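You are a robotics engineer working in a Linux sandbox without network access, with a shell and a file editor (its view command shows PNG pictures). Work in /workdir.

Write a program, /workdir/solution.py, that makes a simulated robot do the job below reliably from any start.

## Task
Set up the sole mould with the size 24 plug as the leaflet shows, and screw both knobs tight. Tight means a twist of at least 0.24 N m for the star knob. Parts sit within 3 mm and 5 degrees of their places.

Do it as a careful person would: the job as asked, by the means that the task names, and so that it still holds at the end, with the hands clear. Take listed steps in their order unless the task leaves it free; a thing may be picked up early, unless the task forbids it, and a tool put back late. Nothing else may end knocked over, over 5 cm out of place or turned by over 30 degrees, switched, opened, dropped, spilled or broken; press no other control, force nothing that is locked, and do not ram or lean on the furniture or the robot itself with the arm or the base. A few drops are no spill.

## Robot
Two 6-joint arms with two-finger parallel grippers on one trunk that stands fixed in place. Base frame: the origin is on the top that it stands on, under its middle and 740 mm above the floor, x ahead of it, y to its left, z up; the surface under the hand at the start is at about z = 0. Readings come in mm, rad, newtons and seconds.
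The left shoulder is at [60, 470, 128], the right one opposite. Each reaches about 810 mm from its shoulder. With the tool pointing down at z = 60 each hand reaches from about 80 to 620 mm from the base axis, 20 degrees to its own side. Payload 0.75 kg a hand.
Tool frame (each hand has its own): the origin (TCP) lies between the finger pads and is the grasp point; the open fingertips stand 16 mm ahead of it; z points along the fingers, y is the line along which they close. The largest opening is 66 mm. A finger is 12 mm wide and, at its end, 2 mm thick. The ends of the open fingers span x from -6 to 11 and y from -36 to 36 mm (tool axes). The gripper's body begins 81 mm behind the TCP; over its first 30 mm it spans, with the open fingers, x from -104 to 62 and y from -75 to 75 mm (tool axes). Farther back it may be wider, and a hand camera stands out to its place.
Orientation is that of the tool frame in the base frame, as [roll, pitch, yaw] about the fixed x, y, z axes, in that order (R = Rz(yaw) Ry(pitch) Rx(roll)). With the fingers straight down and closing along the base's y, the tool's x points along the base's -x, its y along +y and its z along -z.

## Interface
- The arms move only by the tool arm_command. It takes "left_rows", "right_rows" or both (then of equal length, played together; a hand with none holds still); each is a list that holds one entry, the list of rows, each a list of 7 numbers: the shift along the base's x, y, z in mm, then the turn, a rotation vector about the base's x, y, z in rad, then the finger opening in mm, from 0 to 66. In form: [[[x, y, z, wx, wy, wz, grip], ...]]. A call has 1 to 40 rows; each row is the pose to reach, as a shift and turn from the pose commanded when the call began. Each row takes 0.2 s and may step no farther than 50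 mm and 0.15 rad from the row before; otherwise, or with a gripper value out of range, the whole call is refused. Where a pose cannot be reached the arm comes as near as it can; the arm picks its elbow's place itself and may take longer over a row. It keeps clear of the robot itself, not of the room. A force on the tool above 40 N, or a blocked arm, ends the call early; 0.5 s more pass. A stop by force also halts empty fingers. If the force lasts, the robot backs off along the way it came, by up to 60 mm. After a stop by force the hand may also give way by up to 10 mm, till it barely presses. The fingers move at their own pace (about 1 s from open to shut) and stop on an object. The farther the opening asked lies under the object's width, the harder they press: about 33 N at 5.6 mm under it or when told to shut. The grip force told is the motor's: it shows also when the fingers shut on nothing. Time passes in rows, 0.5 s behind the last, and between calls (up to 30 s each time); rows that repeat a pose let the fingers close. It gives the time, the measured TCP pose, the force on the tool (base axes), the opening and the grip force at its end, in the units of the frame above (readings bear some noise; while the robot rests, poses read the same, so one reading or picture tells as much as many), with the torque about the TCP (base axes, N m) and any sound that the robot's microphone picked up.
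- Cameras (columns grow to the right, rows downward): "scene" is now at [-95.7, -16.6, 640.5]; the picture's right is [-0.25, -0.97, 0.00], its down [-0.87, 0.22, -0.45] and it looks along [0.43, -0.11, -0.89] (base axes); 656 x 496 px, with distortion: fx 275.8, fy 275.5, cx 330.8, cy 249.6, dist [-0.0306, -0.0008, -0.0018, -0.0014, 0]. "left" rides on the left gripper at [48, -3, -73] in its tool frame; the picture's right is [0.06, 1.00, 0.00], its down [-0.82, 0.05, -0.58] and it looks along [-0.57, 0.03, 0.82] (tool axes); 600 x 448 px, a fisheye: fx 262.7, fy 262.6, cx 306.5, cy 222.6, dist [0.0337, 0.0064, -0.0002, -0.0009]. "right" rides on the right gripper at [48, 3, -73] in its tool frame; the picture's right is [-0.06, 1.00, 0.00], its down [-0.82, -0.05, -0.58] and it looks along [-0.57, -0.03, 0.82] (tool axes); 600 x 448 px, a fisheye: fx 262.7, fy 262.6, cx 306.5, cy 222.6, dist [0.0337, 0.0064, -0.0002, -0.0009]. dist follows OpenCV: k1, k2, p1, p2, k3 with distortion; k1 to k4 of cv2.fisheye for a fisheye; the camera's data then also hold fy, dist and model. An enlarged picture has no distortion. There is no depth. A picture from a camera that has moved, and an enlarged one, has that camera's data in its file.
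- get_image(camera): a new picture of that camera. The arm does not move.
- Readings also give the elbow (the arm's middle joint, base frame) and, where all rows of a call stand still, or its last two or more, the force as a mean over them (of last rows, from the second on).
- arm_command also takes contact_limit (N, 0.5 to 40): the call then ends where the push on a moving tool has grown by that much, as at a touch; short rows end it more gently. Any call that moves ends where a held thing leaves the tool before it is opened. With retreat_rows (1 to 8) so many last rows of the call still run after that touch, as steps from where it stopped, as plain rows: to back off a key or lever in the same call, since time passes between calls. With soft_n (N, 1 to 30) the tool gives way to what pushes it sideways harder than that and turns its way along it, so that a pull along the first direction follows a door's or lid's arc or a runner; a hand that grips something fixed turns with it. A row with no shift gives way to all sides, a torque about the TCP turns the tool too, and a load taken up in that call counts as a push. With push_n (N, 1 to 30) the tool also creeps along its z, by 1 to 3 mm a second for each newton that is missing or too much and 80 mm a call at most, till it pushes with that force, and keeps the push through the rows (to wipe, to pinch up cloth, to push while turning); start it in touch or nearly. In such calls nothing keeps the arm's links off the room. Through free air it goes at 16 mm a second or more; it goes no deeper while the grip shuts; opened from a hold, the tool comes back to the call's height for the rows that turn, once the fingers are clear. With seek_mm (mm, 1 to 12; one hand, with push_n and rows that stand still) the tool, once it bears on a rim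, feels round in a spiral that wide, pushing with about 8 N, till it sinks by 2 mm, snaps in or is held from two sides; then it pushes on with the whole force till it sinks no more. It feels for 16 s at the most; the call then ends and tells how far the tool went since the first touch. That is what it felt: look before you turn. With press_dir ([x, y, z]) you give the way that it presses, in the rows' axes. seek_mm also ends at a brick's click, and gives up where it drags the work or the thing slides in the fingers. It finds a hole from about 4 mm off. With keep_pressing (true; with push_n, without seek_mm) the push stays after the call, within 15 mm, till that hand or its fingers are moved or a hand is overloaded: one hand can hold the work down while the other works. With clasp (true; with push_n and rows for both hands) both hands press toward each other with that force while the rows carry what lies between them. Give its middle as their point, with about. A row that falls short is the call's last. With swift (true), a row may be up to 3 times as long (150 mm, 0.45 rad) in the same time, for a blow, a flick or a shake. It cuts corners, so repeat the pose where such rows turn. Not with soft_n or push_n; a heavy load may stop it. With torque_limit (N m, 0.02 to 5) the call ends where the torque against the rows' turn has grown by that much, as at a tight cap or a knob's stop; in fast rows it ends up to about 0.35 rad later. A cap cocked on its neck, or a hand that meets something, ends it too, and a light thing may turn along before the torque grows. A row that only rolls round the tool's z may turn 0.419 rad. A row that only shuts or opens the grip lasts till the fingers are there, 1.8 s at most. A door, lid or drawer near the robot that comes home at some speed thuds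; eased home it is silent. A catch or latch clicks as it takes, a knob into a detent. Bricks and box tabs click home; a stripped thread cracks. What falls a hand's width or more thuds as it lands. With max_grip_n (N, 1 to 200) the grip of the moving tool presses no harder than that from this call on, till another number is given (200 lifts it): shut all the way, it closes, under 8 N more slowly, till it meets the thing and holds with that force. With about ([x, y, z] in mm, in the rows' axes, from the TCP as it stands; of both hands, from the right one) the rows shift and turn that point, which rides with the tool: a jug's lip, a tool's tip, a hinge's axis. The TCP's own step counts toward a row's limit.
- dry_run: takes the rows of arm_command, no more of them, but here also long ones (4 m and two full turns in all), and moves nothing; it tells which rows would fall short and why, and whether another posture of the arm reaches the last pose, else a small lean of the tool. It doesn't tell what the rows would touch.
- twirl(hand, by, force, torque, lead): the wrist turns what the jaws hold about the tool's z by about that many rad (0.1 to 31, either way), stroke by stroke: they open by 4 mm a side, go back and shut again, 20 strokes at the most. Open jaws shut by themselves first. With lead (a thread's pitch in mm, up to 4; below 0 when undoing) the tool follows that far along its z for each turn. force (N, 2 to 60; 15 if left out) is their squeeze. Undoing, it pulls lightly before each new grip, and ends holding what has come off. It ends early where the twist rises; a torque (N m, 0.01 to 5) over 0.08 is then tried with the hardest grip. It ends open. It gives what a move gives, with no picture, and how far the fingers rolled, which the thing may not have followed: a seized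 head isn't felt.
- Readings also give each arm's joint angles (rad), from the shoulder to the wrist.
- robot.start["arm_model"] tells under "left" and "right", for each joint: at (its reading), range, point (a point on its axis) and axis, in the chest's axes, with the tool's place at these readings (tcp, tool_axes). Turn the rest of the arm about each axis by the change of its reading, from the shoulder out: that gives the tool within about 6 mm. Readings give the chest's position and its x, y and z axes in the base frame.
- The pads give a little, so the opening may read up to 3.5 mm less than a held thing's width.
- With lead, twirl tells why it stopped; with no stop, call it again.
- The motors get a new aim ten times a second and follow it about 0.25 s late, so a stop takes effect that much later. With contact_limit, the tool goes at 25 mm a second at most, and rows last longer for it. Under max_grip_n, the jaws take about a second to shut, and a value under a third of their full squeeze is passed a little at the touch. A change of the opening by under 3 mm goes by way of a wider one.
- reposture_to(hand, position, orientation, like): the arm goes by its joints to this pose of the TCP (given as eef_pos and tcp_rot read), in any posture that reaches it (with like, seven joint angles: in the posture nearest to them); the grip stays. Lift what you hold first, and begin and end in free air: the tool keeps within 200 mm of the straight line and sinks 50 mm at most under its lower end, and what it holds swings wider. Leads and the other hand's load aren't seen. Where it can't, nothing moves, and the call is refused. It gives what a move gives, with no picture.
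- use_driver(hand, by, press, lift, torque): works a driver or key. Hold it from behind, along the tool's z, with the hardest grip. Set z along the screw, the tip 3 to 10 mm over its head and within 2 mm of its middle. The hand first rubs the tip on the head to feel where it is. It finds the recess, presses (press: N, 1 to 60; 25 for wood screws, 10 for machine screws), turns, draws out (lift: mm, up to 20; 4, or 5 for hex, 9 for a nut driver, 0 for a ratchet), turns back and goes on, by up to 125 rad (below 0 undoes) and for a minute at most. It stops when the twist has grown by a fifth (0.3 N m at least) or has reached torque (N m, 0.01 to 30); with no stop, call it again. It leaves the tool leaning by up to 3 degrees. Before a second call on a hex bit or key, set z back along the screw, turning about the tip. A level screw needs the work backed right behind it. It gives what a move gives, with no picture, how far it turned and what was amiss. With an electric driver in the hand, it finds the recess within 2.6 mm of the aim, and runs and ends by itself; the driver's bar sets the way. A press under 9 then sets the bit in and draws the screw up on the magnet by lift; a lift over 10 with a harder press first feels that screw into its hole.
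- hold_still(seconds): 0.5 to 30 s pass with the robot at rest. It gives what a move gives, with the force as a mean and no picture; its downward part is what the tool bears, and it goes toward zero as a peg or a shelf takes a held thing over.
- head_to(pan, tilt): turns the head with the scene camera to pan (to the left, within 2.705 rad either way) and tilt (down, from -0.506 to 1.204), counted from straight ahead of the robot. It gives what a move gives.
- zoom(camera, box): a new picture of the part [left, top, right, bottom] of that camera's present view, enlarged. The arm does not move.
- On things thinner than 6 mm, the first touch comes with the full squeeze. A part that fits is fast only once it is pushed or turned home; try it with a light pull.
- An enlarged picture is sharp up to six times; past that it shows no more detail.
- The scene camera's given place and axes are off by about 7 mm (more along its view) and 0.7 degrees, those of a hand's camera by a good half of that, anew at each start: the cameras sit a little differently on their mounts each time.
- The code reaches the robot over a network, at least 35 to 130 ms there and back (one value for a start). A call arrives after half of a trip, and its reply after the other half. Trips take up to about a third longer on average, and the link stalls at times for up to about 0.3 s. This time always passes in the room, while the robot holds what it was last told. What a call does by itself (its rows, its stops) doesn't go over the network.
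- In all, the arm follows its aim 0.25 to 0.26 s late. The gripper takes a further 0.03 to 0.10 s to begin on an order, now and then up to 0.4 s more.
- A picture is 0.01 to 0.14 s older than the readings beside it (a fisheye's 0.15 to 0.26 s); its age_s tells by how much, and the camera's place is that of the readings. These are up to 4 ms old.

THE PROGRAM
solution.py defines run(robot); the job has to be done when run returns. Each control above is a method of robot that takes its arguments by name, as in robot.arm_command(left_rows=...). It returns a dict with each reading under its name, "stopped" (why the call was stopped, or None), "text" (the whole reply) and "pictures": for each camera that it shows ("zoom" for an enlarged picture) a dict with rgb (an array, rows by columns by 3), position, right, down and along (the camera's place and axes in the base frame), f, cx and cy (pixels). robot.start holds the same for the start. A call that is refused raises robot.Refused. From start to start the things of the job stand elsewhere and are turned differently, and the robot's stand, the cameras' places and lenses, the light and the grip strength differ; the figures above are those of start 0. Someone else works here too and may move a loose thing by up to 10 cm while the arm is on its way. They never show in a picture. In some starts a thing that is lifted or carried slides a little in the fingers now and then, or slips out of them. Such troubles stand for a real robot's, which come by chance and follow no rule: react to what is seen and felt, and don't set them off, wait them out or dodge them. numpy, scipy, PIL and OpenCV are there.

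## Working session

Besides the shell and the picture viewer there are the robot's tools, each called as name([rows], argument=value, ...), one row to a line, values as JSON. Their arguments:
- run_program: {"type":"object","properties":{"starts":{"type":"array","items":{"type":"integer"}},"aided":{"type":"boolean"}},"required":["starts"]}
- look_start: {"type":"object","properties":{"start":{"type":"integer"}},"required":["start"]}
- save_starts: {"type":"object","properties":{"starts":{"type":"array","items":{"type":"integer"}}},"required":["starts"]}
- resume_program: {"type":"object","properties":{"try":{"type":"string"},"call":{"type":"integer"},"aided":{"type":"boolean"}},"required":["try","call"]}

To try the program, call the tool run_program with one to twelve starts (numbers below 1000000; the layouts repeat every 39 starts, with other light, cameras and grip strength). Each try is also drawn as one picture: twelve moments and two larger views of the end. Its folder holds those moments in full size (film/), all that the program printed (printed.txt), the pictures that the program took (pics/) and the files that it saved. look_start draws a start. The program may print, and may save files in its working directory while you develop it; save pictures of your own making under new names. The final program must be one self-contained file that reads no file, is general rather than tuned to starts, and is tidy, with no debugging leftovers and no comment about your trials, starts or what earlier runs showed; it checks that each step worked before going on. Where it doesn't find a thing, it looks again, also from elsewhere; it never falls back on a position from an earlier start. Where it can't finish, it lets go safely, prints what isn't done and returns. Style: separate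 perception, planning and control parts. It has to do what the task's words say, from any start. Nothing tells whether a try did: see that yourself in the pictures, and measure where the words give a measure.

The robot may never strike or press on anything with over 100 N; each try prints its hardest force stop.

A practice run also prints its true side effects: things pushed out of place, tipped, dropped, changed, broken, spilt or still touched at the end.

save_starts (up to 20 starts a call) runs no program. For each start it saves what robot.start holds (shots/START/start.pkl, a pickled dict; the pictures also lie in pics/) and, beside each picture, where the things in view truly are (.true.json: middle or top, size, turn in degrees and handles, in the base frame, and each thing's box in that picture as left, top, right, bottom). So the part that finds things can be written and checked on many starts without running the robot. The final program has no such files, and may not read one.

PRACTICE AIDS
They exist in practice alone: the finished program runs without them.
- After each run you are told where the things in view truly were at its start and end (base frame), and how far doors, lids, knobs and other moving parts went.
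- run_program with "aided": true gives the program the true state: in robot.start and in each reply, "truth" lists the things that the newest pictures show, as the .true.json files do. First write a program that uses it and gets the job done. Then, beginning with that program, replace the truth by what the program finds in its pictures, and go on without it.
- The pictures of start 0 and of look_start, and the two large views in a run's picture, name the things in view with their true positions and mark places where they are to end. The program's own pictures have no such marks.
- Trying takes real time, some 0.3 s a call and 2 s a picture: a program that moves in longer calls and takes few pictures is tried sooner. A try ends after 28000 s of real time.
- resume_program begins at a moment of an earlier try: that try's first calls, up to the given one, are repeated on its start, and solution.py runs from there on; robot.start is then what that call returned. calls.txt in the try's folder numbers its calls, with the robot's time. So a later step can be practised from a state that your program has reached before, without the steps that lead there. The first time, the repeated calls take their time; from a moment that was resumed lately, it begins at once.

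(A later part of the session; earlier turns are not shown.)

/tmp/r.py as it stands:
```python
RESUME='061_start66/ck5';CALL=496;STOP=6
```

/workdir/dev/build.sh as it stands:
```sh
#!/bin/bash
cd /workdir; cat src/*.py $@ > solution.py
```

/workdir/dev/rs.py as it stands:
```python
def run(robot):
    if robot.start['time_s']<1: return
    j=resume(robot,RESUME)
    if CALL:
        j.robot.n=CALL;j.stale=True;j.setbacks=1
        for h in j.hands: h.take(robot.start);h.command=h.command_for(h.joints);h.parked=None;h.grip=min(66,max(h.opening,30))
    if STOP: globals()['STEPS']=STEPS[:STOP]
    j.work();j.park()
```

```bash
cd /workdir; cat src/40_scene.py src/45_eye.py
```

```text
# ---- The things on the table ----

SEARCH_CELLS = {"ring": 4, "top": 4, "mould": 4, "leaflet": 5, "heel": 3, "toe": 3, "waist": 2.5, "knob": 2.5,
                "plug": 2, "tin": 3}
COUNTS = {"knob": 2, "plug": 3}
TABLE_MIDDLE, TABLE_REACH = (320, 0), (420, 700)
LEGIBLE = 0.55
CAMERA_SPREAD = (7, 7, 10, 0.012, 0.012, 0.012)


def lying(shift, yaw):
    """The covariance of a thing that lies on the table."""
    return np.diag(np.square([shift, shift, 0.0, 0.0, 0.0, yaw]))


def overlaps(thing, other):
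    """Whether the middle of one lies in the other, seen from above."""
    return any(prism.depth_at(carry(inverse(b.pose), a.place)) > 0 or norm((a.place - b.place)[:2]) < 14
               for a, b in ((thing, other), (other, thing)) for prism in b.shape[:2])


class Sight(View):
    """What one camera sees from where it is now."""

    def __init__(self, robot, camera):
        self.robot, self.camera = robot, camera
        picture = Picture(robot.get_image(camera=camera)["pictures"][camera])
        mask_rim(picture)
        super().__init__([picture], picture.reported)

    def enlarge(self, place, radius, scale=1.0):
        """An enlarged picture of a ball, or None if that is out of view."""
        wide, middle = self.pictures[0], carry(inverse(self.pose), place)
        pixel = wide.pixels(middle)
        if not wide.shows(pixel):
            return None
        aspect, distance = (wide.size[0] / wide.size[1], middle[2]) if self.camera == "scene" else (1, norm(middle))
        half = np.array([aspect, 1]) * max(wide.size[1] / 12, radius * wide.focal[0] / distance)
        half = np.minimum(half, wide.size / 2 - 1)
        pixel = np.clip(pixel, half, wide.size - half)
        box = [int(round(value)) for value in (*(pixel - half), *(pixel + half))]
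        return Picture(self.robot.zoom(camera=self.camera, box=box)["pictures"]["zoom"], scale)

    def table_colour(self):
        pixels = plane_pixels(self, self.pictures[0], np.arange(60, 520, 10), np.arange(-450, 450, 10), 0)
        colours = self.pictures[0].colours(pixels)[self.pictures[0].shows(pixels)]
        return np.median(colours[colours[:, 1] > 1.05 * colours[:, 0]], 0)


class Scene:
    """Where the things are."""

    def __init__(self, robot):
        self.robot = robot
        self.things = []
        self.body = [Thing("pole", frame())] + [
            Thing("foot", flat(*Kinematics(robot.start, side).shoulder[:2])) for side in SIDES]
        self.mount = self.sight = self.first_sight = self.table = None

    def all(self, kind):
        return [thing for thing in self.things if thing.kind == kind]

    def besides(self, *things):
        return [thing for thing in self.things if thing not in things]

    @property
    def mould(self):
        return self.all("mould")[0]

    def overlook(self, pan=0.0, tilt=1.0):
        """Turns the head and takes the scene camera's view."""
        self.robot.head_to(pan=pan, tilt=tilt)
        self.robot.hold_still(seconds=0.5)
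        sight = Sight(self.robot, "scene")
        if self.mount is None:
            sight.cov = np.diag(np.square(CAMERA_SPREAD))
        else:
            sight.pose = sight.pose @ self.mount
        return sight

    def survey(self, sight):
        """Finds all things that are not in their seats yet; forgets those that are not where they were."""
        table, pictures = sight.table_colour(), []
        self.things = [thing for thing in self.things if thing.seated or thing.kind == "mould"]
        for kind, cell in SEARCH_CELLS.items():
            turns = (0, 0.8) if kind == "leaflet" else (0, np.pi)
            found = locate(sight, sight.pictures[0], kind, TABLE_MIDDLE, TABLE_REACH, cell, table, turns=turns)
            if kind == "leaflet":
                self.things += self.leaflet_among(sight, found, table)
            for _ in range(12):
                pose, score = next(found, (None, 0)) if len(self.all(kind)) < COUNTS.get(kind, 1) else (None, 0)
                if score < 0.7:
                    break
                rough = Thing(kind, pose)
                if any(overlaps(rough, other) for other in self.things + self.body):
                    continue
                picture = sight.enlarge(rough.place + 10 * UP, 1.05 * RADIUS[kind] + 15)
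                thing = picture and self.examine(sight, picture, rough, table)
                if thing:
                    self.things.append(thing)
                    pictures.append(picture)
        if self.mount is None and self.all("mould"):
            self.level(sight, pictures)
        self.sight, self.first_sight, self.table = sight, self.first_sight or sight, table
        for kind in RESTS:
            if self.all("mould") and len(self.all(kind)) < COUNTS[kind]:
                self.search_fallen(sight, kind)

    def surface(self, point):
        """The height of what lies around a point, or of the table."""
        around = point + grid([-8, 0, 8], [-8, 0, 8], [0])
        return max([0.0] + [thing.place[2] + prism.top for thing in self.things if thing.kind in (*SEATS, "mould")
                            for prism in thing.shape[:2 if thing.kind == "mould" else 1] if thing.kind != "plug"
                            and prism.depth_at(carry(inverse(thing.pose), around)).max() > 0])

    @property
    def hole(self):
        """The pose of a plug in the waist insert."""
        return frame(self.mould.pose[:3, :3], carry(self.all("waist")[0].pose, (*PLUG_IN_WAIST, 0)))

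    def patches(self, sight, kind):
        """Yields the points at which the scene camera sees the colour of a small part that is not known yet."""
        picture, height = sight.pictures[0], middle_of(kind)[2]
        xs, ys = (centre + np.arange(-reach, reach, 3.0) for centre, reach in zip(TABLE_MIDDLE, TABLE_REACH))
        others = [thing for thing in self.things if thing.kind not in LARGE]
        tint = tints_of(sight, picture, kind, self.table, others)[0].astype(np.float32)
        tint = cv2.remap(tint, plane_pixels(sight, picture, xs, ys, height).astype(np.float32), None, cv2.INTER_LINEAR)
        if kind in INSERTS:
            now, first = (view.pictures[0].colours(plane_pixels(view, view.pictures[0], xs, ys, height))
                          / view.table_colour() for view in (sight, self.first_sight))
            tint = tint * np.clip(norm(now - first) / 0.15 - 1, 0, 1)
        tint = cv2.GaussianBlur(tint, (0, 0), RADIUS[kind] / 6)
        while tint.max() > 0.25:
            row, column = np.unravel_index(tint.argmax(), tint.shape)
            cv2.circle(tint, (int(column), int(row)), int(RADIUS[kind] / 1.5), 0, -1)
            point = np.array([xs[column], ys[row], height])
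            ray = point + np.outer(np.arange(70, -1, -1), (sight.place - point) / (sight.place[2] - height))
            hidden = any(prism.hides(carry(inverse(other.pose), [point]), carry(inverse(other.pose), sight.place), 5)[0]
                         for other in self.all("leaflet") + self.all("tin") for prism in other.shape)
            on_table = self.surface(point) or self.bare(point + grid([-25, 25], [-25, 0, 25], [0])) > 0.2
            if (on_table or kind in INSERTS) and not hidden:
                yield next(step for step in ray if step[2] < self.surface(step) + height + 0.5)

    def search_tumbled(self, sight, kind):
        """Looks, where the table has changed, for an insert that may lie any way up and on other things."""
        upright, self.things = self.all(kind), self.besides(*self.all(kind))
        finds = [(0.6, thing) for thing in upright]
        for _, point in zip(range(4), self.patches(sight, kind)):
            picture = sight.enlarge(point, 60, 0.8)
            DEBUG and log("  patch", point.round())
            if picture:
                finds.append(match_attitudes(View([picture], sight.pose), kind, point, self.table, self.things))
                finds[-1][1].aloft = True
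                if finds[-1][0] > 0.75:
                    break
        share, thing = max(finds, key=lambda find: find[0], default=(0, None))
        self.things += [thing] if share > 0.5 else []

    def search_fallen(self, sight, kind):
        """Looks for plugs or knobs that lie on their side, on their head or on other things."""
        for _, point in zip(range(6), self.patches(sight, kind)):
            if len(self.all(kind)) == COUNTS[kind]:
                break
            if kind == "plug" and any(waist.seated for waist in self.all("waist")) and norm(
                    np.cross(self.hole[:3, 3] + 15 * UP - point, unit(point - sight.place))) < 8:
                self.things.append(Thing(kind, self.hole))
                self.things[-1].aloft, self.things[-1].size = True, 0.0
                continue
            picture = sight.enlarge(point, 40, 0.6)
            thing = picture and self.identify(View([picture], sight.pose), kind, point, self.things)
            self.things += [thing] if thing else []

    def identify(self, view, kind, middle, others):
        """The small part near a point of an enlarged picture, whichever way it lies; None if there is none."""
        if kind in INSERTS:
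            share, thing = match_attitudes(view, kind, middle, self.table, others)
            thing.put_to_rest()
            DEBUG and log("  identified", round(share, 2), thing.middle.round(1), "tilt %.2f" % tilt_of(thing.pose), thing.aloft)
            return thing if share > 0.66 else None
        score, thing = match_rests(view, kind, middle, self.surface(middle), self.table, others)
        if score < 1.1:
            return None
        if kind == "plug":
            # Its ends look alike but for the digits: suppose that the end in view bears them, then check.
            for _ in range(2):
                facing = carry(inverse(thing.pose), view.place)[2] > middle_of(kind)[2]
                DEBUG and facing and log("  face", max(read_plug(view, view.pictures[0], thing).values())[0])
                if not facing or max(read_plug(view, view.pictures[0], thing).values())[0] < LEGIBLE:
                    base, thing.rest = thing.pose @ inverse(resting(kind, thing.rest)), np.pi - thing.rest
                    thing.pose = base @ flat(0, 0, np.pi) @ resting(kind, thing.rest)
                if facing:
                    break
            thing.size = 0.0
            if not thing.rest:
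                self.read_size(view, view.pictures[0], thing)
        return thing

    def perches(self, sight, kind):
        """Where a plate may lie other than flat on the table: the pose of each place, its level and its radius."""
        bases = [thing for thing in self.things if thing.kind in LARGE and not thing.seated]
        for base in bases:
            level = max(thing.place[2] + thing.shape[0].top for thing in self.things
                        if thing is base or (thing.seated and thing.kind in LARGE and base.kind == "mould"))
            yield base.pose, level, RADIUS[base.kind] + 80
        found = locate(sight, sight.pictures[0], kind, TABLE_MIDDLE, TABLE_REACH, 4, self.table, level=12, apart=60)
        for (pose, score), _ in zip(found, range(4)):
            if score > 0.7 and all(norm((pose[:3, 3] - base.place)[:2]) > 45 for base in bases):
                yield flat(*pose[:2, 3], yaw_of(pose)), 0.0, RADIUS[kind] + 40

    def search_aloft(self, sight, kind):
        """Looks for a plate that leans on something, or lies, level or not, on the mould or on the other plate."""
        finds = []
        for site, level, radius in self.perches(sight, kind):
            picture = sight.enlarge(carry(site, level * UP), radius)
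            if not picture:
                continue
            rough, view = [], View([picture], sight.pose)
            for heading, tilt in [(0, 0), *product(np.arange(6) * np.pi / 3, (0.17, 0.34))]:
                plane = site @ frame(turn(tilt * about_z(heading)[:, 1]), (level + 60 * tilt) * UP)
                found = locate(View([], inverse(plane) @ sight.pose), picture, kind, (0, 0), 70, 3, self.table)
                pose, score = next(found, (flat(0, 0), 0))
                rough.append((score, plane @ pose))
            rough.sort(key=lambda find: -find[0])
            DEBUG and log("  planes", [(round(a, 2), round(float(tilt_of(b)), 2)) for a, b in rough[:6]])
            for (_, pose), flip, spread in product(rough[:4], (0, np.pi), (0.4, 1.0)):
                share, thing = pin_down(view, kind, pose @ flat(0, 0, flip), spread)
                # The two plates have the same outline, so a find has to stand above what is known to lie there.
                if lowest_and_highest(kind, thing.pose, flat(0, 0, z=level))[1] + thing.shape[0].top > 4:
                    finds.append((share * greyness(view, thing, self.table), thing))
        DEBUG and log("aloft", kind, [(round(float(a), 2), b.place.round().tolist(), round(float(yaw_of(b.pose)), 1)) for a, b in sorted(finds, key=lambda f: -f[0])[:8]])
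        merit, thing = max(finds, key=lambda find: find[0], default=(0, None))
        if merit > 0.7:
            thing.aloft, thing.cov = True, np.diag(np.square([3, 3, 3, 0.03, 0.03, 0.03]))
            self.things.append(thing)

    def bare(self, points, sight=None):
        """The share of the points where a sight, or else the last survey, shows nothing but the table."""
        sight = sight or self.sight
        pixels = sight.pictures[0].pixels(carry(inverse(sight.pose), points))[None]
        return np.mean(likeness(sight.pictures[0].colours(pixels), "table", self.table) > 0.3)

    def disturbed(self, sight):
        """Whether the table shows where a loose thing should be."""
        return any(thing.rest or self.bare(face_points(thing), sight) > 0.3
                   for thing in self.things if thing.kind in (*SEATS, "knob") and not thing.seated)

    def leaflet_among(self, sight, found, table):
        """Of the strips that may be its foot, takes the one with paper above it and the table before it."""
        picture, across = sight.pictures[0], np.linspace(-200, 200, 30)
        paper = np.stack([np.c_[np.full(30, 0.57 * z - 12), across, np.full(30, z)] for z in range(10, 260, 10)])
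        ground = np.stack([np.c_[np.full(30, x), across, np.zeros(30)] for x in range(-60, -20, 10)])

        def share(pose, points, kind):
            pixels = picture.pixels(carry(inverse(sight.pose) @ pose, points))
            return np.mean(likeness(picture.colours(pixels), kind, table) * picture.shows(pixels))

        def merit(candidate):
            return candidate[1] + share(candidate[0], paper, "leaflet") + share(candidate[0], ground, "table")

        candidates = [candidate for _, candidate in zip(range(8), found)]
        return [Thing("leaflet", pose) for pose, _ in sorted(candidates, key=merit)[-1:]]

    def examine(self, sight, picture, rough, table):
        """Looks closely at a find; returns the thing if it is what it seemed."""
        kind, results = rough.kind, []
        cell = max(0.6, RADIUS[kind] / 60)
        pose, score = next(locate(sight, picture, kind, rough.place, 10, cell, table), (None, 0))
        if score < 0.6:
            return None
        for flip in (0, np.pi) if kind in LARGE else (0,):
            view = View([picture], sight.pose, sight.cov)
            thing = Thing(kind, pose @ flat(0, 0, flip), lying(10, 0.1))
            fit([view], [thing], self.things, reaches=(8, 6, 4, 3, 2, 1.5) if kind in LARGE else (3, 2, 1.5))
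            results.append((support([view], [thing], self.things)[0], view, thing))
        share, view, thing = max(results, key=lambda result: result[0])
        DEBUG and log(kind, round(score, 2), np.round([r[0] for r in results], 2))
        if share < (0.8 if kind in RESTS else 0.62 if kind in LARGE else 0.5):
            return None
        if kind in LARGE:
            sight.pose, sight.cov = view.pose, view.cov
        return thing if kind != "plug" or self.read_size(view, picture, thing) else None

    @staticmethod
    def read_size(view, picture, plug):
        """Tells whether a plug's digits are legible.

        Notes by how much the wanted size fits them better than any other, and turns the plug's pose to them.
        """
        matches = read_plug(view, picture, plug)
        DEBUG and log({k: (round(float(a), 2), round(float(np.degrees(wrapped(b))), 1)) for k, (a, b) in matches.items()})
        match, angle = matches.pop(WANTED_SIZE)
        rival = max(matches.values())[0]
        plug.size = match - max(rival, LEGIBLE)
        if plug.size > -0.05:
            plug.pose = plug.pose @ flat(0, 0, angle)
        return max(match, rival) > LEGIBLE + 0.1

    def level(self, sight, pictures):
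        """Fits the scene camera and all things together, which makes the table level."""
        view = View(pictures, sight.pose, CAMERA_SPREAD)
        view.expected = sight.pictures[0].reported
        for thing in self.things:
            thing.cov = lying(20, 0.1)
        fit([view], self.besides(*self.all("leaflet")), self.all("leaflet"), reaches=(6, 4, 3, 2, 1.5, 1.5))
        sight.pose, sight.cov = view.pose, np.zeros((6, 6))
        self.mount = inverse(sight.pictures[0].reported) @ view.pose


# ---- The hands' cameras ----

def tool_reading(reply, side):
    return frame(Rotation.from_euler("xyz", reply[side + "_tcp_rot"]).as_matrix(), reply[side + "_eef_pos"])


def measure(view, thing, others=()):
    """Searches a thing's pose within its covariance, or wider; returns the share of its edges that were met."""
    before, cov, tries = thing.pose, thing.cov, []
    for widen in (1, 2.5, 5):
        thing.pose, thing.cov = before, cov * widen ** 2
        align(thing, view, [thing], others)
        fit([view], [thing], others, reaches=(3, 2, 2, 1.5, 1.5))
        tries.append((support([view], [thing], others)[0], thing.pose))
        if tries[-1][0] > 0.66:
            break
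    share, pose = max(tries, key=lambda result: result[0] + 0.05 * (result is tries[0]))
    thing.pose = pose if share > 0.45 else before
    return share


def refind(view, thing, others):
    """Searches more widely for a part that may have been nudged; returns the share of its edges, if it is clear."""
    trial = Thing(thing.kind, thing.pose, lying(1.5, 0.03))
    trial.shape = thing.shape
    share = measure(view, trial, [other for other in others if other is not thing])
    DEBUG and log("  refind", thing.kind, round(share, 2), (difference(trial.pose, thing.pose) * [1, 1, 1, 57, 57, 57]).round(1))
    if share < 0.8:
        return 0.0
    thing.pose = trial.pose
    return share


class Eye:
    """A hand's camera: tells where the hand, what it holds and the things around it truly are."""

    def __init__(self, robot, side, calibration):
        self.robot, self.side, self.calibration = robot, side, calibration
        self.nominal = inverse(tool_reading(robot.start, side)) @ Picture(robot.start["pictures"][side]).reported
        self.mount = None

    def find_mount(self, opening):
        """Measures the camera's place against the open fingers; tells whether their edges were clear."""
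        sight = Sight(self.robot, self.side)
        sight.pose = self.nominal
        picture = sight.enlarge(np.array([2.5, 0, 8]), 50)
        mount, share = find_mount([picture], self.nominal, opening)
        DEBUG and log("mount", self.side, round(share, 2), difference(mount, self.nominal)[:3].round(1))
        if share > 0.78:
            self.mount = mount
        return self.mount is not None

    def take(self, joints, opening, focus=None):
        """Pictures from where the calibration puts the camera; focus is a ball to enlarge."""
        sight = Sight(self.robot, self.side)
        sight.joints = joints
        sight.pose = self.calibration.pose(joints) @ self.mount
        sight.pictures += [picture for picture in [focus and sight.enlarge(*focus, 0.4)] if picture]
        for picture in sight.pictures:
            mask_fingers(picture, self.mount, opening)
        return sight

    def measure_held(self, sight, held):
        """Refines the pose of a held thing in the tool's frame, and hides it from further use of the pictures."""
        share = measure(View(sight.pictures, self.mount), held)
        for picture in sight.pictures:
            for prism in held.shape:
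                picture.leave_out(silhouette(picture, self.mount, held.pose, prism))
        return share

    def settle(self, sight, things, others=()):
        """Finds the camera's true pose from the things in view, and moves those a little that may have shifted.

        Returns for each thing the share of its edges that were met; nothing if the view made no sense.
        """
        poses, covs, known = [thing.pose for thing in things], [thing.cov for thing in things], self.calibration.cov
        for widen in (1, 1, 3, 8):
            self.calibration.cov = known if widen == 1 else known + np.diag((0.03 * widen * Calibration.SPREAD) ** 2)
            prior = moved_by(self.calibration.believe(sight.joints), self.mount)
            sight.pose, sight.cov = prior.pose, prior.cov
            align(sight, sight, things, others, widen=1.3)
            fit([sight], things, others, reaches=(4, 3, 2, 2, 1.5, 1.5))
            shares = {thing: support([sight], [thing], [*things, *others]) for thing in things}
            met = sum(count for share, count in shares.values() if share > 0.55)
            shown = sum(count for _, count in shares.values())
            DEBUG and log("  settle", widen, (difference(sight.pose, prior.pose) * [1, 1, 1, 57, 57, 57]).round(1),
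                            " ".join("%s %.2f/%d" % (t.kind, s, c) for t, (s, c) in shares.items() if c > 15))
            sound = met >= max(30, 0.4 * shown)
            for thing, pose, cov in zip(things, poses, covs):
                if not sound or shares[thing][0] < 0.55:
                    thing.pose, thing.cov = pose, cov
            if sound:
                self.calibration.learn(sight.joints, moved_by(sight, inverse(self.mount)))
                for thing, (share, count) in shares.items():
                    if share < 0.7 and count > 40 and thing.kind in SMALL:
                        found = refind(View(sight.pictures, sight.pose), thing, [*things, *others])
                        shares[thing] = max(share, found), count
                return {thing: share if count >= 12 else 0.0 for thing, (share, count) in shares.items()}
            if shown < 30:
                break
        self.calibration.cov = known
        sight.pose = self.calibration.pose(sight.joints) @ self.mount
        return {}
```

```bash
cd /workdir; ls runs/065_start87 runs/065_start85; cat dev/lg.sh dev/rs.sh; grep -n "" runs/065_start87/printed.txt | cut -c1-170 | sed -n '1,400p' | grep -v -E "hover|held|settle|rim " | sed -n '30,130p'
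```

```text
runs/065_start85:
calls.txt
ck1.pkl
ck2.pkl
ck3.pkl
ck4.pkl
ck5.pkl
ck6.pkl
film
film.png
log.txt
pics
printed.txt
solution.py

runs/065_start87:
calls.txt
ck1.pkl
ck2.pkl
film
film.png
log.txt
pics
printed.txt
solution.py
#!/bin/bash
# lg.sh run from to [width]
awk -v a=$2 -v b=$3 '$1+0>=a && $1+0<=b' /workdir/runs/$1/log.txt | grep -v "^ *[0-9]* \(ring\|top\|tin\|plug\|knob\|heel\|toe\|waist\|mould\) [01]" | cut -c1-${4:-150}
#!/bin/bash
# rs.sh 031_start1/ck4 [call] [stop] [extra files]
cd /workdir; echo "RESUME='$1';CALL=${2:-0};STOP=${3:-0}" > /tmp/r.py; dev/build.sh dev/ck.py /tmp/r.py ${@:4} dev/rs.py; grep -h "CHECKPOINT $(basename $1) " runs/$(dirname $1)/*.txt | head -1
```

```bash
cd /workdir; awk '$1+0>=150 && $1+0<=330' runs/065_start87/log.txt | grep -v "settle\|hover" | cut -c1-190 | head -120; ls runs/065_start87/pics | head -100 | tr '\n' ' '
```

```text
 153 mount right 0.99 [-1.3 -0.2 -1. ]
 176   at [-1.2  0.1 -0.3  0.1 -0.2  0.2]
 177   gripped 51.1 52.0 32.9
 180   held 0.56 [ -5.8  -0.3  32.  -18.7 -19.6  -0.8]
 180 Setback: the waist insert has slipped
 188 ring 1.52 [0.96 0.64]
 189 top 1.45 [0.93 0.82]
 190 waist 1.5 [0.78]
 191 knob 1.38 [0.98]
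 192 knob 1.4 [0.95]
 193 plug 1.44 [0.95]
 193 {23: (0.97, -89.3), 24: (0.76, -95.1), 25: (0.88, -91.0)}
 194 plug 1.44 [0.96]
 194 {23: (0.76, -1.8), 24: (0.96, -7.5), 25: (0.73, -11.4)}
 195 plug 1.43 [0.93]
 195 {23: (0.89, -89.8), 24: (0.74, -86.3), 25: (0.97, -91.3)}
 196 tin 1.0 [0.63]
 197   patch [ 148. -107.   18.]
 197   attitudes waist [(0.8, 0.8, 1.7), (0.8, 0.8, 1.7), (0.8, 0.8, 1.4), (0.8, 0.8, 1.4), (0.8, 0.8, 1.4), (0.8, 0.8, 1.4)]
 197   faces [(0.797, 0.797, 1.73), (0.534, 0.534, 1.41)] tread 1.59
 203   attitudes waist [(0.84, 0.84, 1.1), (0.83, 0.83, 1.1), (0.81, 0.81, 1.1), (0.8, 0.8, 1.1), (0.79, 0.79, 1.1), (0.79, 0.79, 1.1)]
 203   faces [(0.843, 0.843, 1.15), (0.589, 0.589, 1.99)] tread 0.86
 203   identified 0.84 [198.1 -83.4  13.8] tilt 1.15 True
 203   sits waist -33.0 23.4 [-160.1  -22.9   -7.2   20.2  -65.6   55.8]
 205 MOVE waist left 0.32 w 15.7 slant 0.42 rest 1.6 False [203. -78.  11.] (np.float64(0.9), array([234.,  55.]))
 209   inspect waist 0.58
 212   inspect waist 0.81
 218   at [-0.7  1.8 -2.3  0.6  0.4  0. ]
 219   gripped 0.0 15.7 25.8
 219 Setback: the fingers missed the waist insert
 227 ring 1.52 [0.96 0.64]
 228 top 1.45 [0.93 0.82]
 229 waist 1.5 [0.78]
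 230 knob 1.38 [0.98]
 231 knob 1.4 [0.96]
 232 plug 1.44 [0.95]
 232 {23: (0.97, -89.3), 24: (0.76, -95.1), 25: (0.88, -91.0)}
 233 plug 1.44 [0.96]
 233 {23: (0.76, -1.9), 24: (0.96, -7.5), 25: (0.73, -11.3)}
 234 plug 1.43 [0.92]
 234 {23: (0.89, -89.8), 24: (0.74, -85.8), 25: (0.97, -91.3)}
 235 tin 1.04 [0.63]
 236   patch [ 148. -107.   18.]
 236   attitudes waist [(0.8, 0.8, 1.7), (0.8, 0.8, 1.7), (0.8, 0.8, 1.4), (0.8, 0.8, 1.4), (0.8, 0.8, 1.4), (0.8, 0.8, 1.4)]
 236   faces [(0.797, 0.797, 1.73), (0.291, 0.29, 1.41)] tread 1.57
 242   attitudes waist [(0.83, 0.83, 1.1), (0.83, 0.83, 1.1), (0.81, 0.81, 1.1), (0.78, 0.78, 1.1), (0.76, 0.76, 1.1), (0.75, 0.75, 1.1)]
 242   faces [(0.83, 0.83, 1.14), (0.585, 0.585, 2.0)] tread 0.96
 242   identified 0.83 [197.6 -83.7  12.4] tilt 1.14 True
 242   sits waist -39.3 17.2 [-160.6  -23.2   -8.7   73.1   22.3 -100.6]
 244 MOVE waist left 0.32 w 15.7 slant 0.43 rest 1.6 False [202. -78.   9.] (np.float64(0.9), array([234.,  55.]))
 248   inspect waist 0.82
 251   inspect waist 0.7
 257   at [ 0.3  2.3 -2.5  0.4 -0.  -0.2]
 258   gripped 0.0 15.7 23.0
 258 Setback: the fingers missed the waist insert
 266 ring 1.52 [0.96 0.64]
 267 top 1.45 [0.93 0.82]
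 268 waist 1.5 [0.78]
 269 knob 1.38 [0.98]
 270 knob 1.4 [0.96]
 271 plug 1.44 [0.95]
 271 {23: (0.97, -89.4), 24: (0.76, -95.1), 25: (0.88, -91.1)}
 272 plug 1.44 [0.96]
 272 {23: (0.76, -1.9), 24: (0.96, -7.5), 25: (0.73, -11.3)}
 273 plug 1.43 [0.92]
 273 {23: (0.89, -89.7), 24: (0.73, -86.2), 25: (0.97, -91.3)}
 274 tin 1.01 [0.63]
 275   patch [ 148. -107.   18.]
 275   attitudes waist [(0.8, 0.8, 1.7), (0.8, 0.8, 1.4), (0.8, 0.8, 1.7), (0.8, 0.8, 1.7), (0.8, 0.8, 1.4), (0.8, 0.8, 1.4)]
 275   faces [(0.797, 0.797, 1.73), (0.291, 0.29, 1.41)] tread 1.51
 281   attitudes waist [(0.8, 0.8, 1.1), (0.79, 0.79, 1.1), (0.77, 0.77, 1.1), (0.77, 0.77, 1.1), (0.73, 0.73, 1.1), (0.73, 0.73, 1.1)]
 281   faces [(0.804, 0.804, 1.14), (0.482, 0.482, 2.0)] tread 1.33
 281   identified 0.8 [198.4 -78.2  22.4] tilt 1.14 True
 281   sits waist -30.5 28.2 [-159.8  -17.7    1.3   72.7   17.   -94.7]
 283 MOVE waist right 0.34 w 15.7 slant 0.45 rest 1.6 False [203. -73.  19.] (np.float64(0.9), array([ 305., -244.]))
 287   inspect waist 0.59
 290   inspect waist 0.73
 296   at [-0.7 -0.1 -2.2 -0.5  0.2  0.1]
 297   gripped 0.0 15.7 26.2
 297 Setback: the fingers missed the waist insert
 305 ring 1.52 [0.96 0.64]
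 306 top 1.45 [0.93 0.82]
 307 waist 1.5 [0.78]
 308 knob 1.38 [0.98]
 309 knob 1.4 [0.95]
 310 plug 1.44 [0.94]
 310 {23: (0.97, -89.3), 24: (0.76, -95.2), 25: (0.88, -91.0)}
 311 plug 1.44 [0.95]
 311 {23: (0.76, -0.7), 24: (0.96, -7.6), 25: (0.73, -11.5)}
 312 plug 1.43 [0.92]
 312 {23: (0.88, -89.7), 24: (0.74, -86.0), 25: (0.97, -91.3)}
 313 tin 1.02 [0.64]
 314   patch [ 148. -107.   18.]
 314   attitudes waist [(0.8, 0.8, 1.7), (0.8, 0.8, 1.7), (0.8, 0.8, 1.4), (0.8, 0.8, 1.4), (0.8, 0.8, 1.4), (0.8, 0.8, 1.4)]
 314   faces [(0.797, 0.797, 1.73), (0.535, 0.534, 1.41)] tread 1.58
 320   attitudes waist [(0.81, 0.81, 1.2), (0.81, 0.81, 1.2), (0.79, 0.79, 1.1), (0.77, 0.77, 1.2), (0.75, 0.75, 1.2), (0.73, 0.73, 1.2)]
 320   faces [(0.817, 0.817, 1.16), (0.566, 0.566, 1.98)] tread 0.93
 320   identified 0.82 [191.2 -77.1  14.4] tilt 1.16 True
 320   sits waist -36.3 18.4 [-166.9  -16.6   -6.6   74.2   25.8 -105. ]
 323 MOVE waist right 0.32 w 15.7 slant 0.42 rest 1.6 False [196. -72.  11.] (np.float64(0.9), array([235., -54.]))
 327   inspect waist 0.57
 330   inspect waist 0.55
000_left.json 000_left.png 000_right.json 000_right.png 000_scene.json 000_scene.png 008_scene.json 008_scene.png 009_zoom.json 009_zoom.png 010_zoom.json 010_zoom.png 011_zoom.json 011_zoom.png 013_zoom.json 013_zoom.png 014_zoom.json 014_zoom.png 015_zoom.json 015_zoom.png 017_zoom.json 017_zoom.png 018_zoom.json 018_zoom.png 019_zoom.json 019_zoom.png 020_zoom.json 020_zoom.png 021_zoom.json 021_zoom.png 022_zoom.json 022_zoom.png 027_left.json 027_left.png 028_zoom.json 028_zoom.png 030_left.json 030_left.png 035_left.json 035_left.png 040_left.json 040_left.png 044_left.json 044_left.png 048_left.json 048_left.png 060_left.json 060_left.png 065_left.json 065_left.png 068_left.json 068_left.png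 074_left.json 074_left.png 084_left.json 084_left.png 090_left.json 090_left.png 098_left.json 098_left.png 104_scene.json 104_scene.png 109_left.json 109_left.png 112_left.json 112_left.png 125_left.json 125_left.png 133_left.json 133_left.png 137_left.json 137_left.png 142_left.json 142_left.png 152_left.json 152_left.png 158_left.json 158_left.png 166_left.json 166_left.png 171_scene.json 171_scene.png 175_right.json 175_right.png 176_zoom.json 176_zoom.png 178_right.json 178_right.png 183_right.json 183_right.png 187_right.json 187_right.png 192_right.json 192_right.png 195_right.json 195_right.png 206_right.json 206_right.png 214_scene.json 214_scene.png 
```

View /workdir/runs/065_start87/film.png

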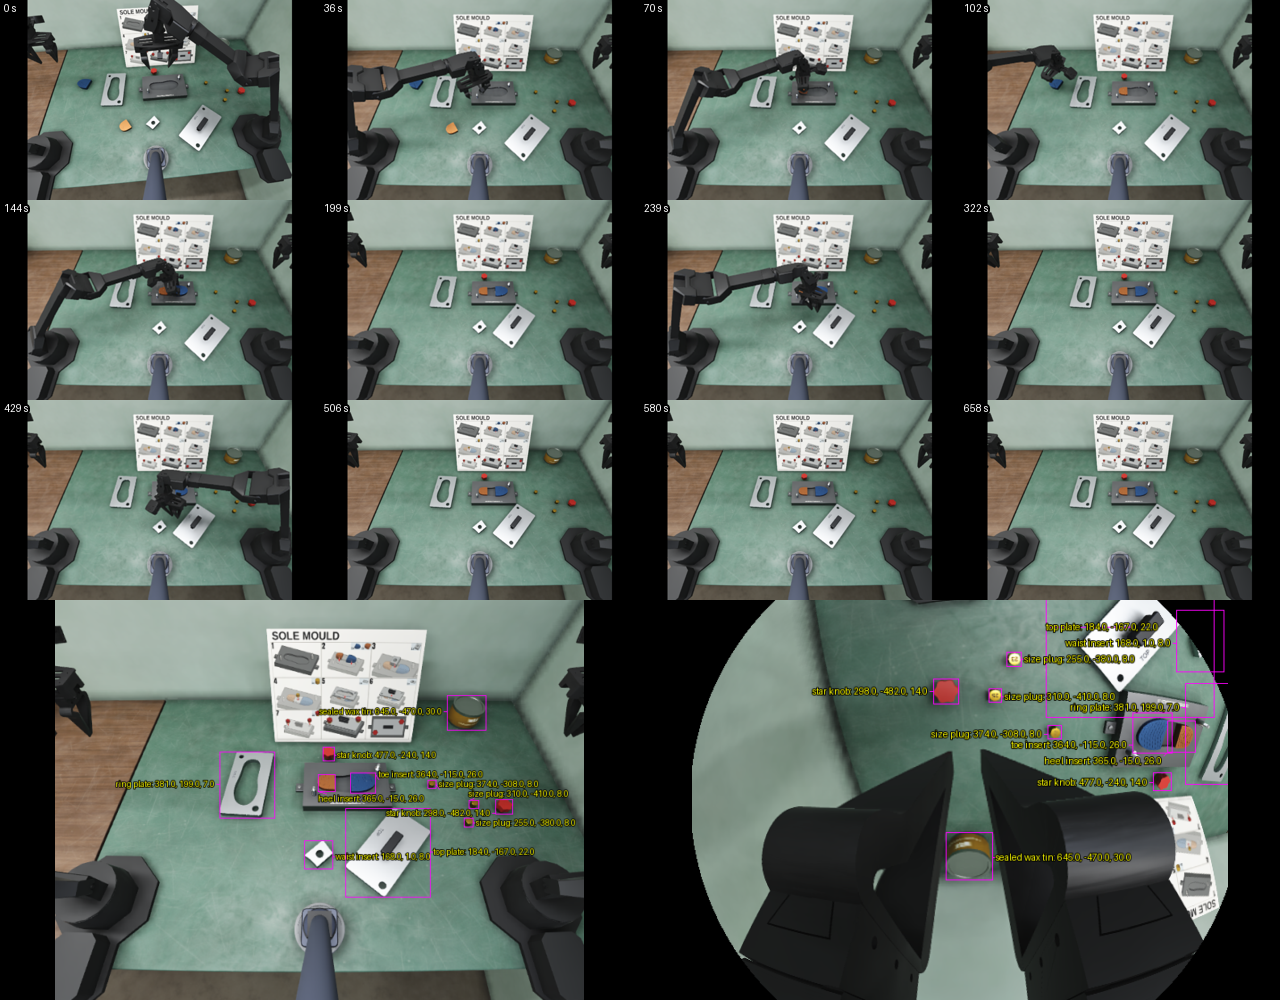

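```bash
cd /workdir; awk '$1+0>=395 && $1+0<=520' runs/065_start85/log.txt | cut -c1-200 | head -150
```

```text
 397   held 1.0 [-0.  0.  0.  0. -0. -0.]
 397   settle 1 [ 0.2 -0.   0.1 -0.  -0.   0. ] plug 0.96/29 plug 0.90/16
 397     TRUE top p [363.  30. 102.] mine-true [ -8.9 -14.8   0.5] yaw -89.0 -90.3
 397   hover [-1.5  0.6  5.7  0.  -0.   0.6] [-1.  4.  3.  0. -1.  4.]
 402   hover [ 0.  -0.4 -0.7 -0.2 -0.  -0.2] [-1.  4.  3.  2. -1.  3.]
 408   held 1.0 [ 0. -0. -0. -0. -0. -0.]
 408   settle 1 [ 0.2  0.1  0.1  0.  -0.   0. ] plug 0.93/29 plug 0.97/17
 408     TRUE top p [365.  29.  92.] mine-true [ -8.9 -14.6  -0.4] yaw -90.0 -90.8
 408   hover [ 0.3 -0.3 -5.2 -0.4  0.4  0. ] [-0. -1.  6.  1. -4.  3.]
 414   held 1.0 [ 0.  0.  0.  0. -0. -0.]
 414   settle 1 [ 0.2  0.1  0.1  0.  -0.1  0. ] plug 0.97/29 plug 0.95/17
 414     TRUE top p [365.  29.  91.] mine-true [ -9.2 -14.8   0.3] yaw -90.0 -90.9
 414   hover [ 0.1 -0.4 -5.5 -0.4  0.1 -0. ] [-1. -3.  5.  2. -2.  3.]
 420   held 1.0 [-0.  0. -0.  0.  0. -0.]
 420   settle 1 [ 0.  -0.1  0.1 -0.   0.   0. ] plug 0.95/29 plug 0.95/17
 420     TRUE top p [364.  29.  93.] mine-true [ -8.7 -15.2  -0.2] yaw -90.0 -90.7
 420   hover [-0.5 -0.8 -4.  -0.3  0.3  0.1] [-0. -4.  2.  1. -0.  3.]
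 422     descend 30.4 [-1.   0.6 28.  -0.2  0.2  0.1] -3.9
 424     descend 25.9 [-1.   0.3 22.7 -0.2  0.2  0.1] -4.2
 426     descend 21.4 [-1.3  0.  15.7 -0.3  0.3 -0.1] -3.8
 427   held 1.0 [ 0.   0.   0.   0.1 -0.  -0. ]
 427   settle 1 [-0.   0.   0.1  0.   0.   0. ] plug 0.93/29 plug 0.95/19
 427     TRUE top p [364.  30.  74.] mine-true [ -9.6 -15.1  -0.4] yaw -90.0 -90.9
 427   rim 22.9 low 14.9 high 16.5 [-1.4  0.3 15.7 -0.2  0.4 -0.1] -3.8
 429     descend 10.3 [-1.2 -0.1  4.7 -0.1  0.4 -0.2] -7.0
 431     descend 4.9 [-1.   0.   4.6 -0.1  0.4 -0.2] -3.7
 433     descend -0.5 [-0.7  0.4  1.2 -0.1  0.2  0.1] -2.6
 435     descend -0.5 [-0.4  0.6  0.8  0.   0.2  0.1] 0.4
 437     descend -0.5 [-0.4  0.6  0.8  0.   0.2  0.1] 3.5
 437   down [-0.4  0.6  0.8  0.   0.2  0.1] 3.5
 441   settle 1 [ 0.1 -0.  -0.3 -0.  -0.  -0. ] mould 0.98/79 plug 0.96/29 plug 0.95/30
 441   inspect top 0.92
 441   sits top 0.1 0.4 [-0.3  0.4  0.2 -0.   0.1  0.1]
 441 Done: top plate
 441 CHECKPOINT ck6 441 510.3 real 538
 447 MOVE knob right 0.13 w 34.5 slant 0.00 rest 0.0 True [ 236. -381.    0.] (np.float64(0.0), array([391., -72.]))
 451   settle 1 [-1.2  0.5  0.7  0.1  0.2 -0. ] knob 0.94/90 plug 0.96/18 plug 0.97/30 tin 0.91/103
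 454   settle 1 [-0.4 -0.1  0.3  0.   0.  -0.1] knob 0.89/116 plug 0.87/18 plug 0.97/28 tin 0.90/108
 460   at [ 0.8  0.9  0.7  0.1  0.1 -0. ]
 461   gripped 34.2 34.5 32.6
 464   held 0.92 [ 0.3 -0.2 -0.6  0.   1.1 -0. ]
 464   settle 1 [-0.1  0.1  0.3  0.1 -0.  -0. ] plug 0.96/41 tin 0.91/103
 464     TRUE star  [ 251. -369.   71.] mine-true [-16.  -12.7  -0.2] yaw 128.0 7.2
 468   held 0.92 [ 0.   0.1 -0.1 -0.6 -0.1 -0.1]
 468   settle 1 [ 0.3 -0.4 -0.4 -0.1 -0.  -0. ] mould 0.84/83 knob 0.90/33 top 0.98/117
 468     TRUE star  [400. -57. 122.] mine-true [ -9.9 -16.3  -1. ] yaw 121.0 -0.4
 471   held 0.92 [-0.1  0.  -0.   0.1 -0.4  0.1]
 471   settle 1 [-0.4 -0.1 -0.  -0.1  0.1  0.1] mould 0.68/49 top 0.94/78
 471     TRUE star  [402. -57.  81.] mine-true [-11.5 -15.5  -0.2] yaw 120.0 -0.7
 476   held 0.93 [-0.  -0.1  0.   0.2  0.   0.1]
 476   settle 1 [-0.1 -0.3 -0.1  0.   0.  -0. ] mould 0.76/45 top 0.93/77
 476     TRUE star  [402. -56.  80.] mine-true [-11.2 -16.   -0.6] yaw 120.0 -0.7
 476   hover [-0.6 -0.1  2.1 -0.3  0.   0.2] [-1. -3.  1.  0.  2.  1.]
 480   hover [ 0.1  0.2  0.5  0.1 -0.1  0. ] [-1. -2. -0.  1.  3.  1.]
 485   held 0.91 [-0.  -0.  -0.   0.1 -0.1  0.1]
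 485   settle 1 [-0.4 -0.   0.1 -0.   0.1  0.1] mould 0.79/48 top 0.93/77
 485     TRUE star  [402. -56.  78.] mine-true [-10.9 -16.3   0.2] yaw 120.0 -0.8
 485   hover [-0.2 -0.3  0.9 -0.2 -0.2  0. ] [-1. -1.  0.  1.  3.  1.]
 490   held 0.91 [-0.  -0.2 -0.   0.6 -0.2  0.2]
 490   settle 1 [-0.4  0.   0.1 -0.   0.1  0. ] mould 0.78/47 top 0.93/76
 490     TRUE star  [404. -57.  74.] mine-true [-11.4 -15.8  -0.8] yaw 120.0 -1.2
 490   rim 11.8 low 12.5 high 12.8 [ 1.3 -0.8 12.7 -0.3 -0.4 -0.3] 11.8
 493   held 0.91 [ 0.1 -0.  -0.   0.   0.2  0. ]
 493   settle 1 [-0.6  0.1 -0.2 -0.   0.1  0.1] mould 0.78/47 top 0.93/77
 493     TRUE star  [404. -57.  74.] mine-true [-11.8 -15.5  -1.1] yaw 120.0 -1.5
 493   rim 11.8 low 12.3 high 12.6 [ 0.9 -0.6 12.5 -0.4 -0.1 -0.6] 5.6
 496   held 0.92 [ 0.1  0.2 -0.  -0.7  0.5 -0.4]
 496   settle 1 [-1.1  0.1  0.3 -0.   0.3  0.1] mould 0.77/48 top 0.94/79
 496     TRUE star  [403. -58.  81.] mine-true [-13.4 -16.   -0.9] yaw 120.0 -1.2
 501   held 0.91 [-0.   0.   0.   0.  -0.1  0.1]
 501   settle 1 [-1.1  0.   0.2 -0.1  0.2  0.1] mould 0.73/48 top 0.94/80
 501     TRUE star  [403. -57.  80.] mine-true [-13.4 -15.5  -0.6] yaw 120.0 -1.2
 501   hover [-1.8 -0.5  1.1 -0.2  0.3 -0.4] [-1. -3. -6. -1.  4. -4.]
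 505   hover [ 1.9 -0.2  3.1  0.2 -0.4  0.2] [-0. -2. -3.  1.  4. -1.]
 510   held 0.91 [-0.1 -0.1  0.   0.5 -0.5  0.3]
 510   settle 1 [-1.2  0.2  0.  -0.   0.2  0.1] mould 0.72/49 ring 0.37/30 top 0.95/82
 510     TRUE star  [405. -56.  78.] mine-true [-13.5 -15.7  -0.3] yaw 120.0 -1.0
 510   hover [ 0.2  0.2 -0.6 -0.4 -0.5 -0.1] [-0. -2. -2.  1.  4. -0.]
 515   held 0.89 [-0.  -0.1  0.   0.3 -0.1  0. ]
 515   settle 1 [-0.7  0.1  0.1 -0.1  0.2 -0. ] mould 0.79/46 ring 0.46/23 top 0.94/82
 515     TRUE star  [406. -56.  74.] mine-true [-13.4 -16.   -0.8] yaw 120.0 -1.2
 515   rim 11.8 low 12.6 high 12.7 [ 1.3 -0.  12.7 -0.1 -0.1 -0.3] 7.1
 518   held 0.91 [ 0.1  0.  -0.  -0.2  0.3 -0. ]
 518   settle 1 [-0.7  0.1  0.2 -0.   0.1  0.1] mould 0.76/46 ring 0.45/25 top 0.94/82
 518     TRUE star  [406. -56.  74.] mine-true [-13.8 -15.9  -0.7] yaw 120.0 -1.3
 518   rim 11.8 low 12.8 high 12.9 [ 0.8  0.1 12.8  0.1  0.1 -0.4] 3.0
```

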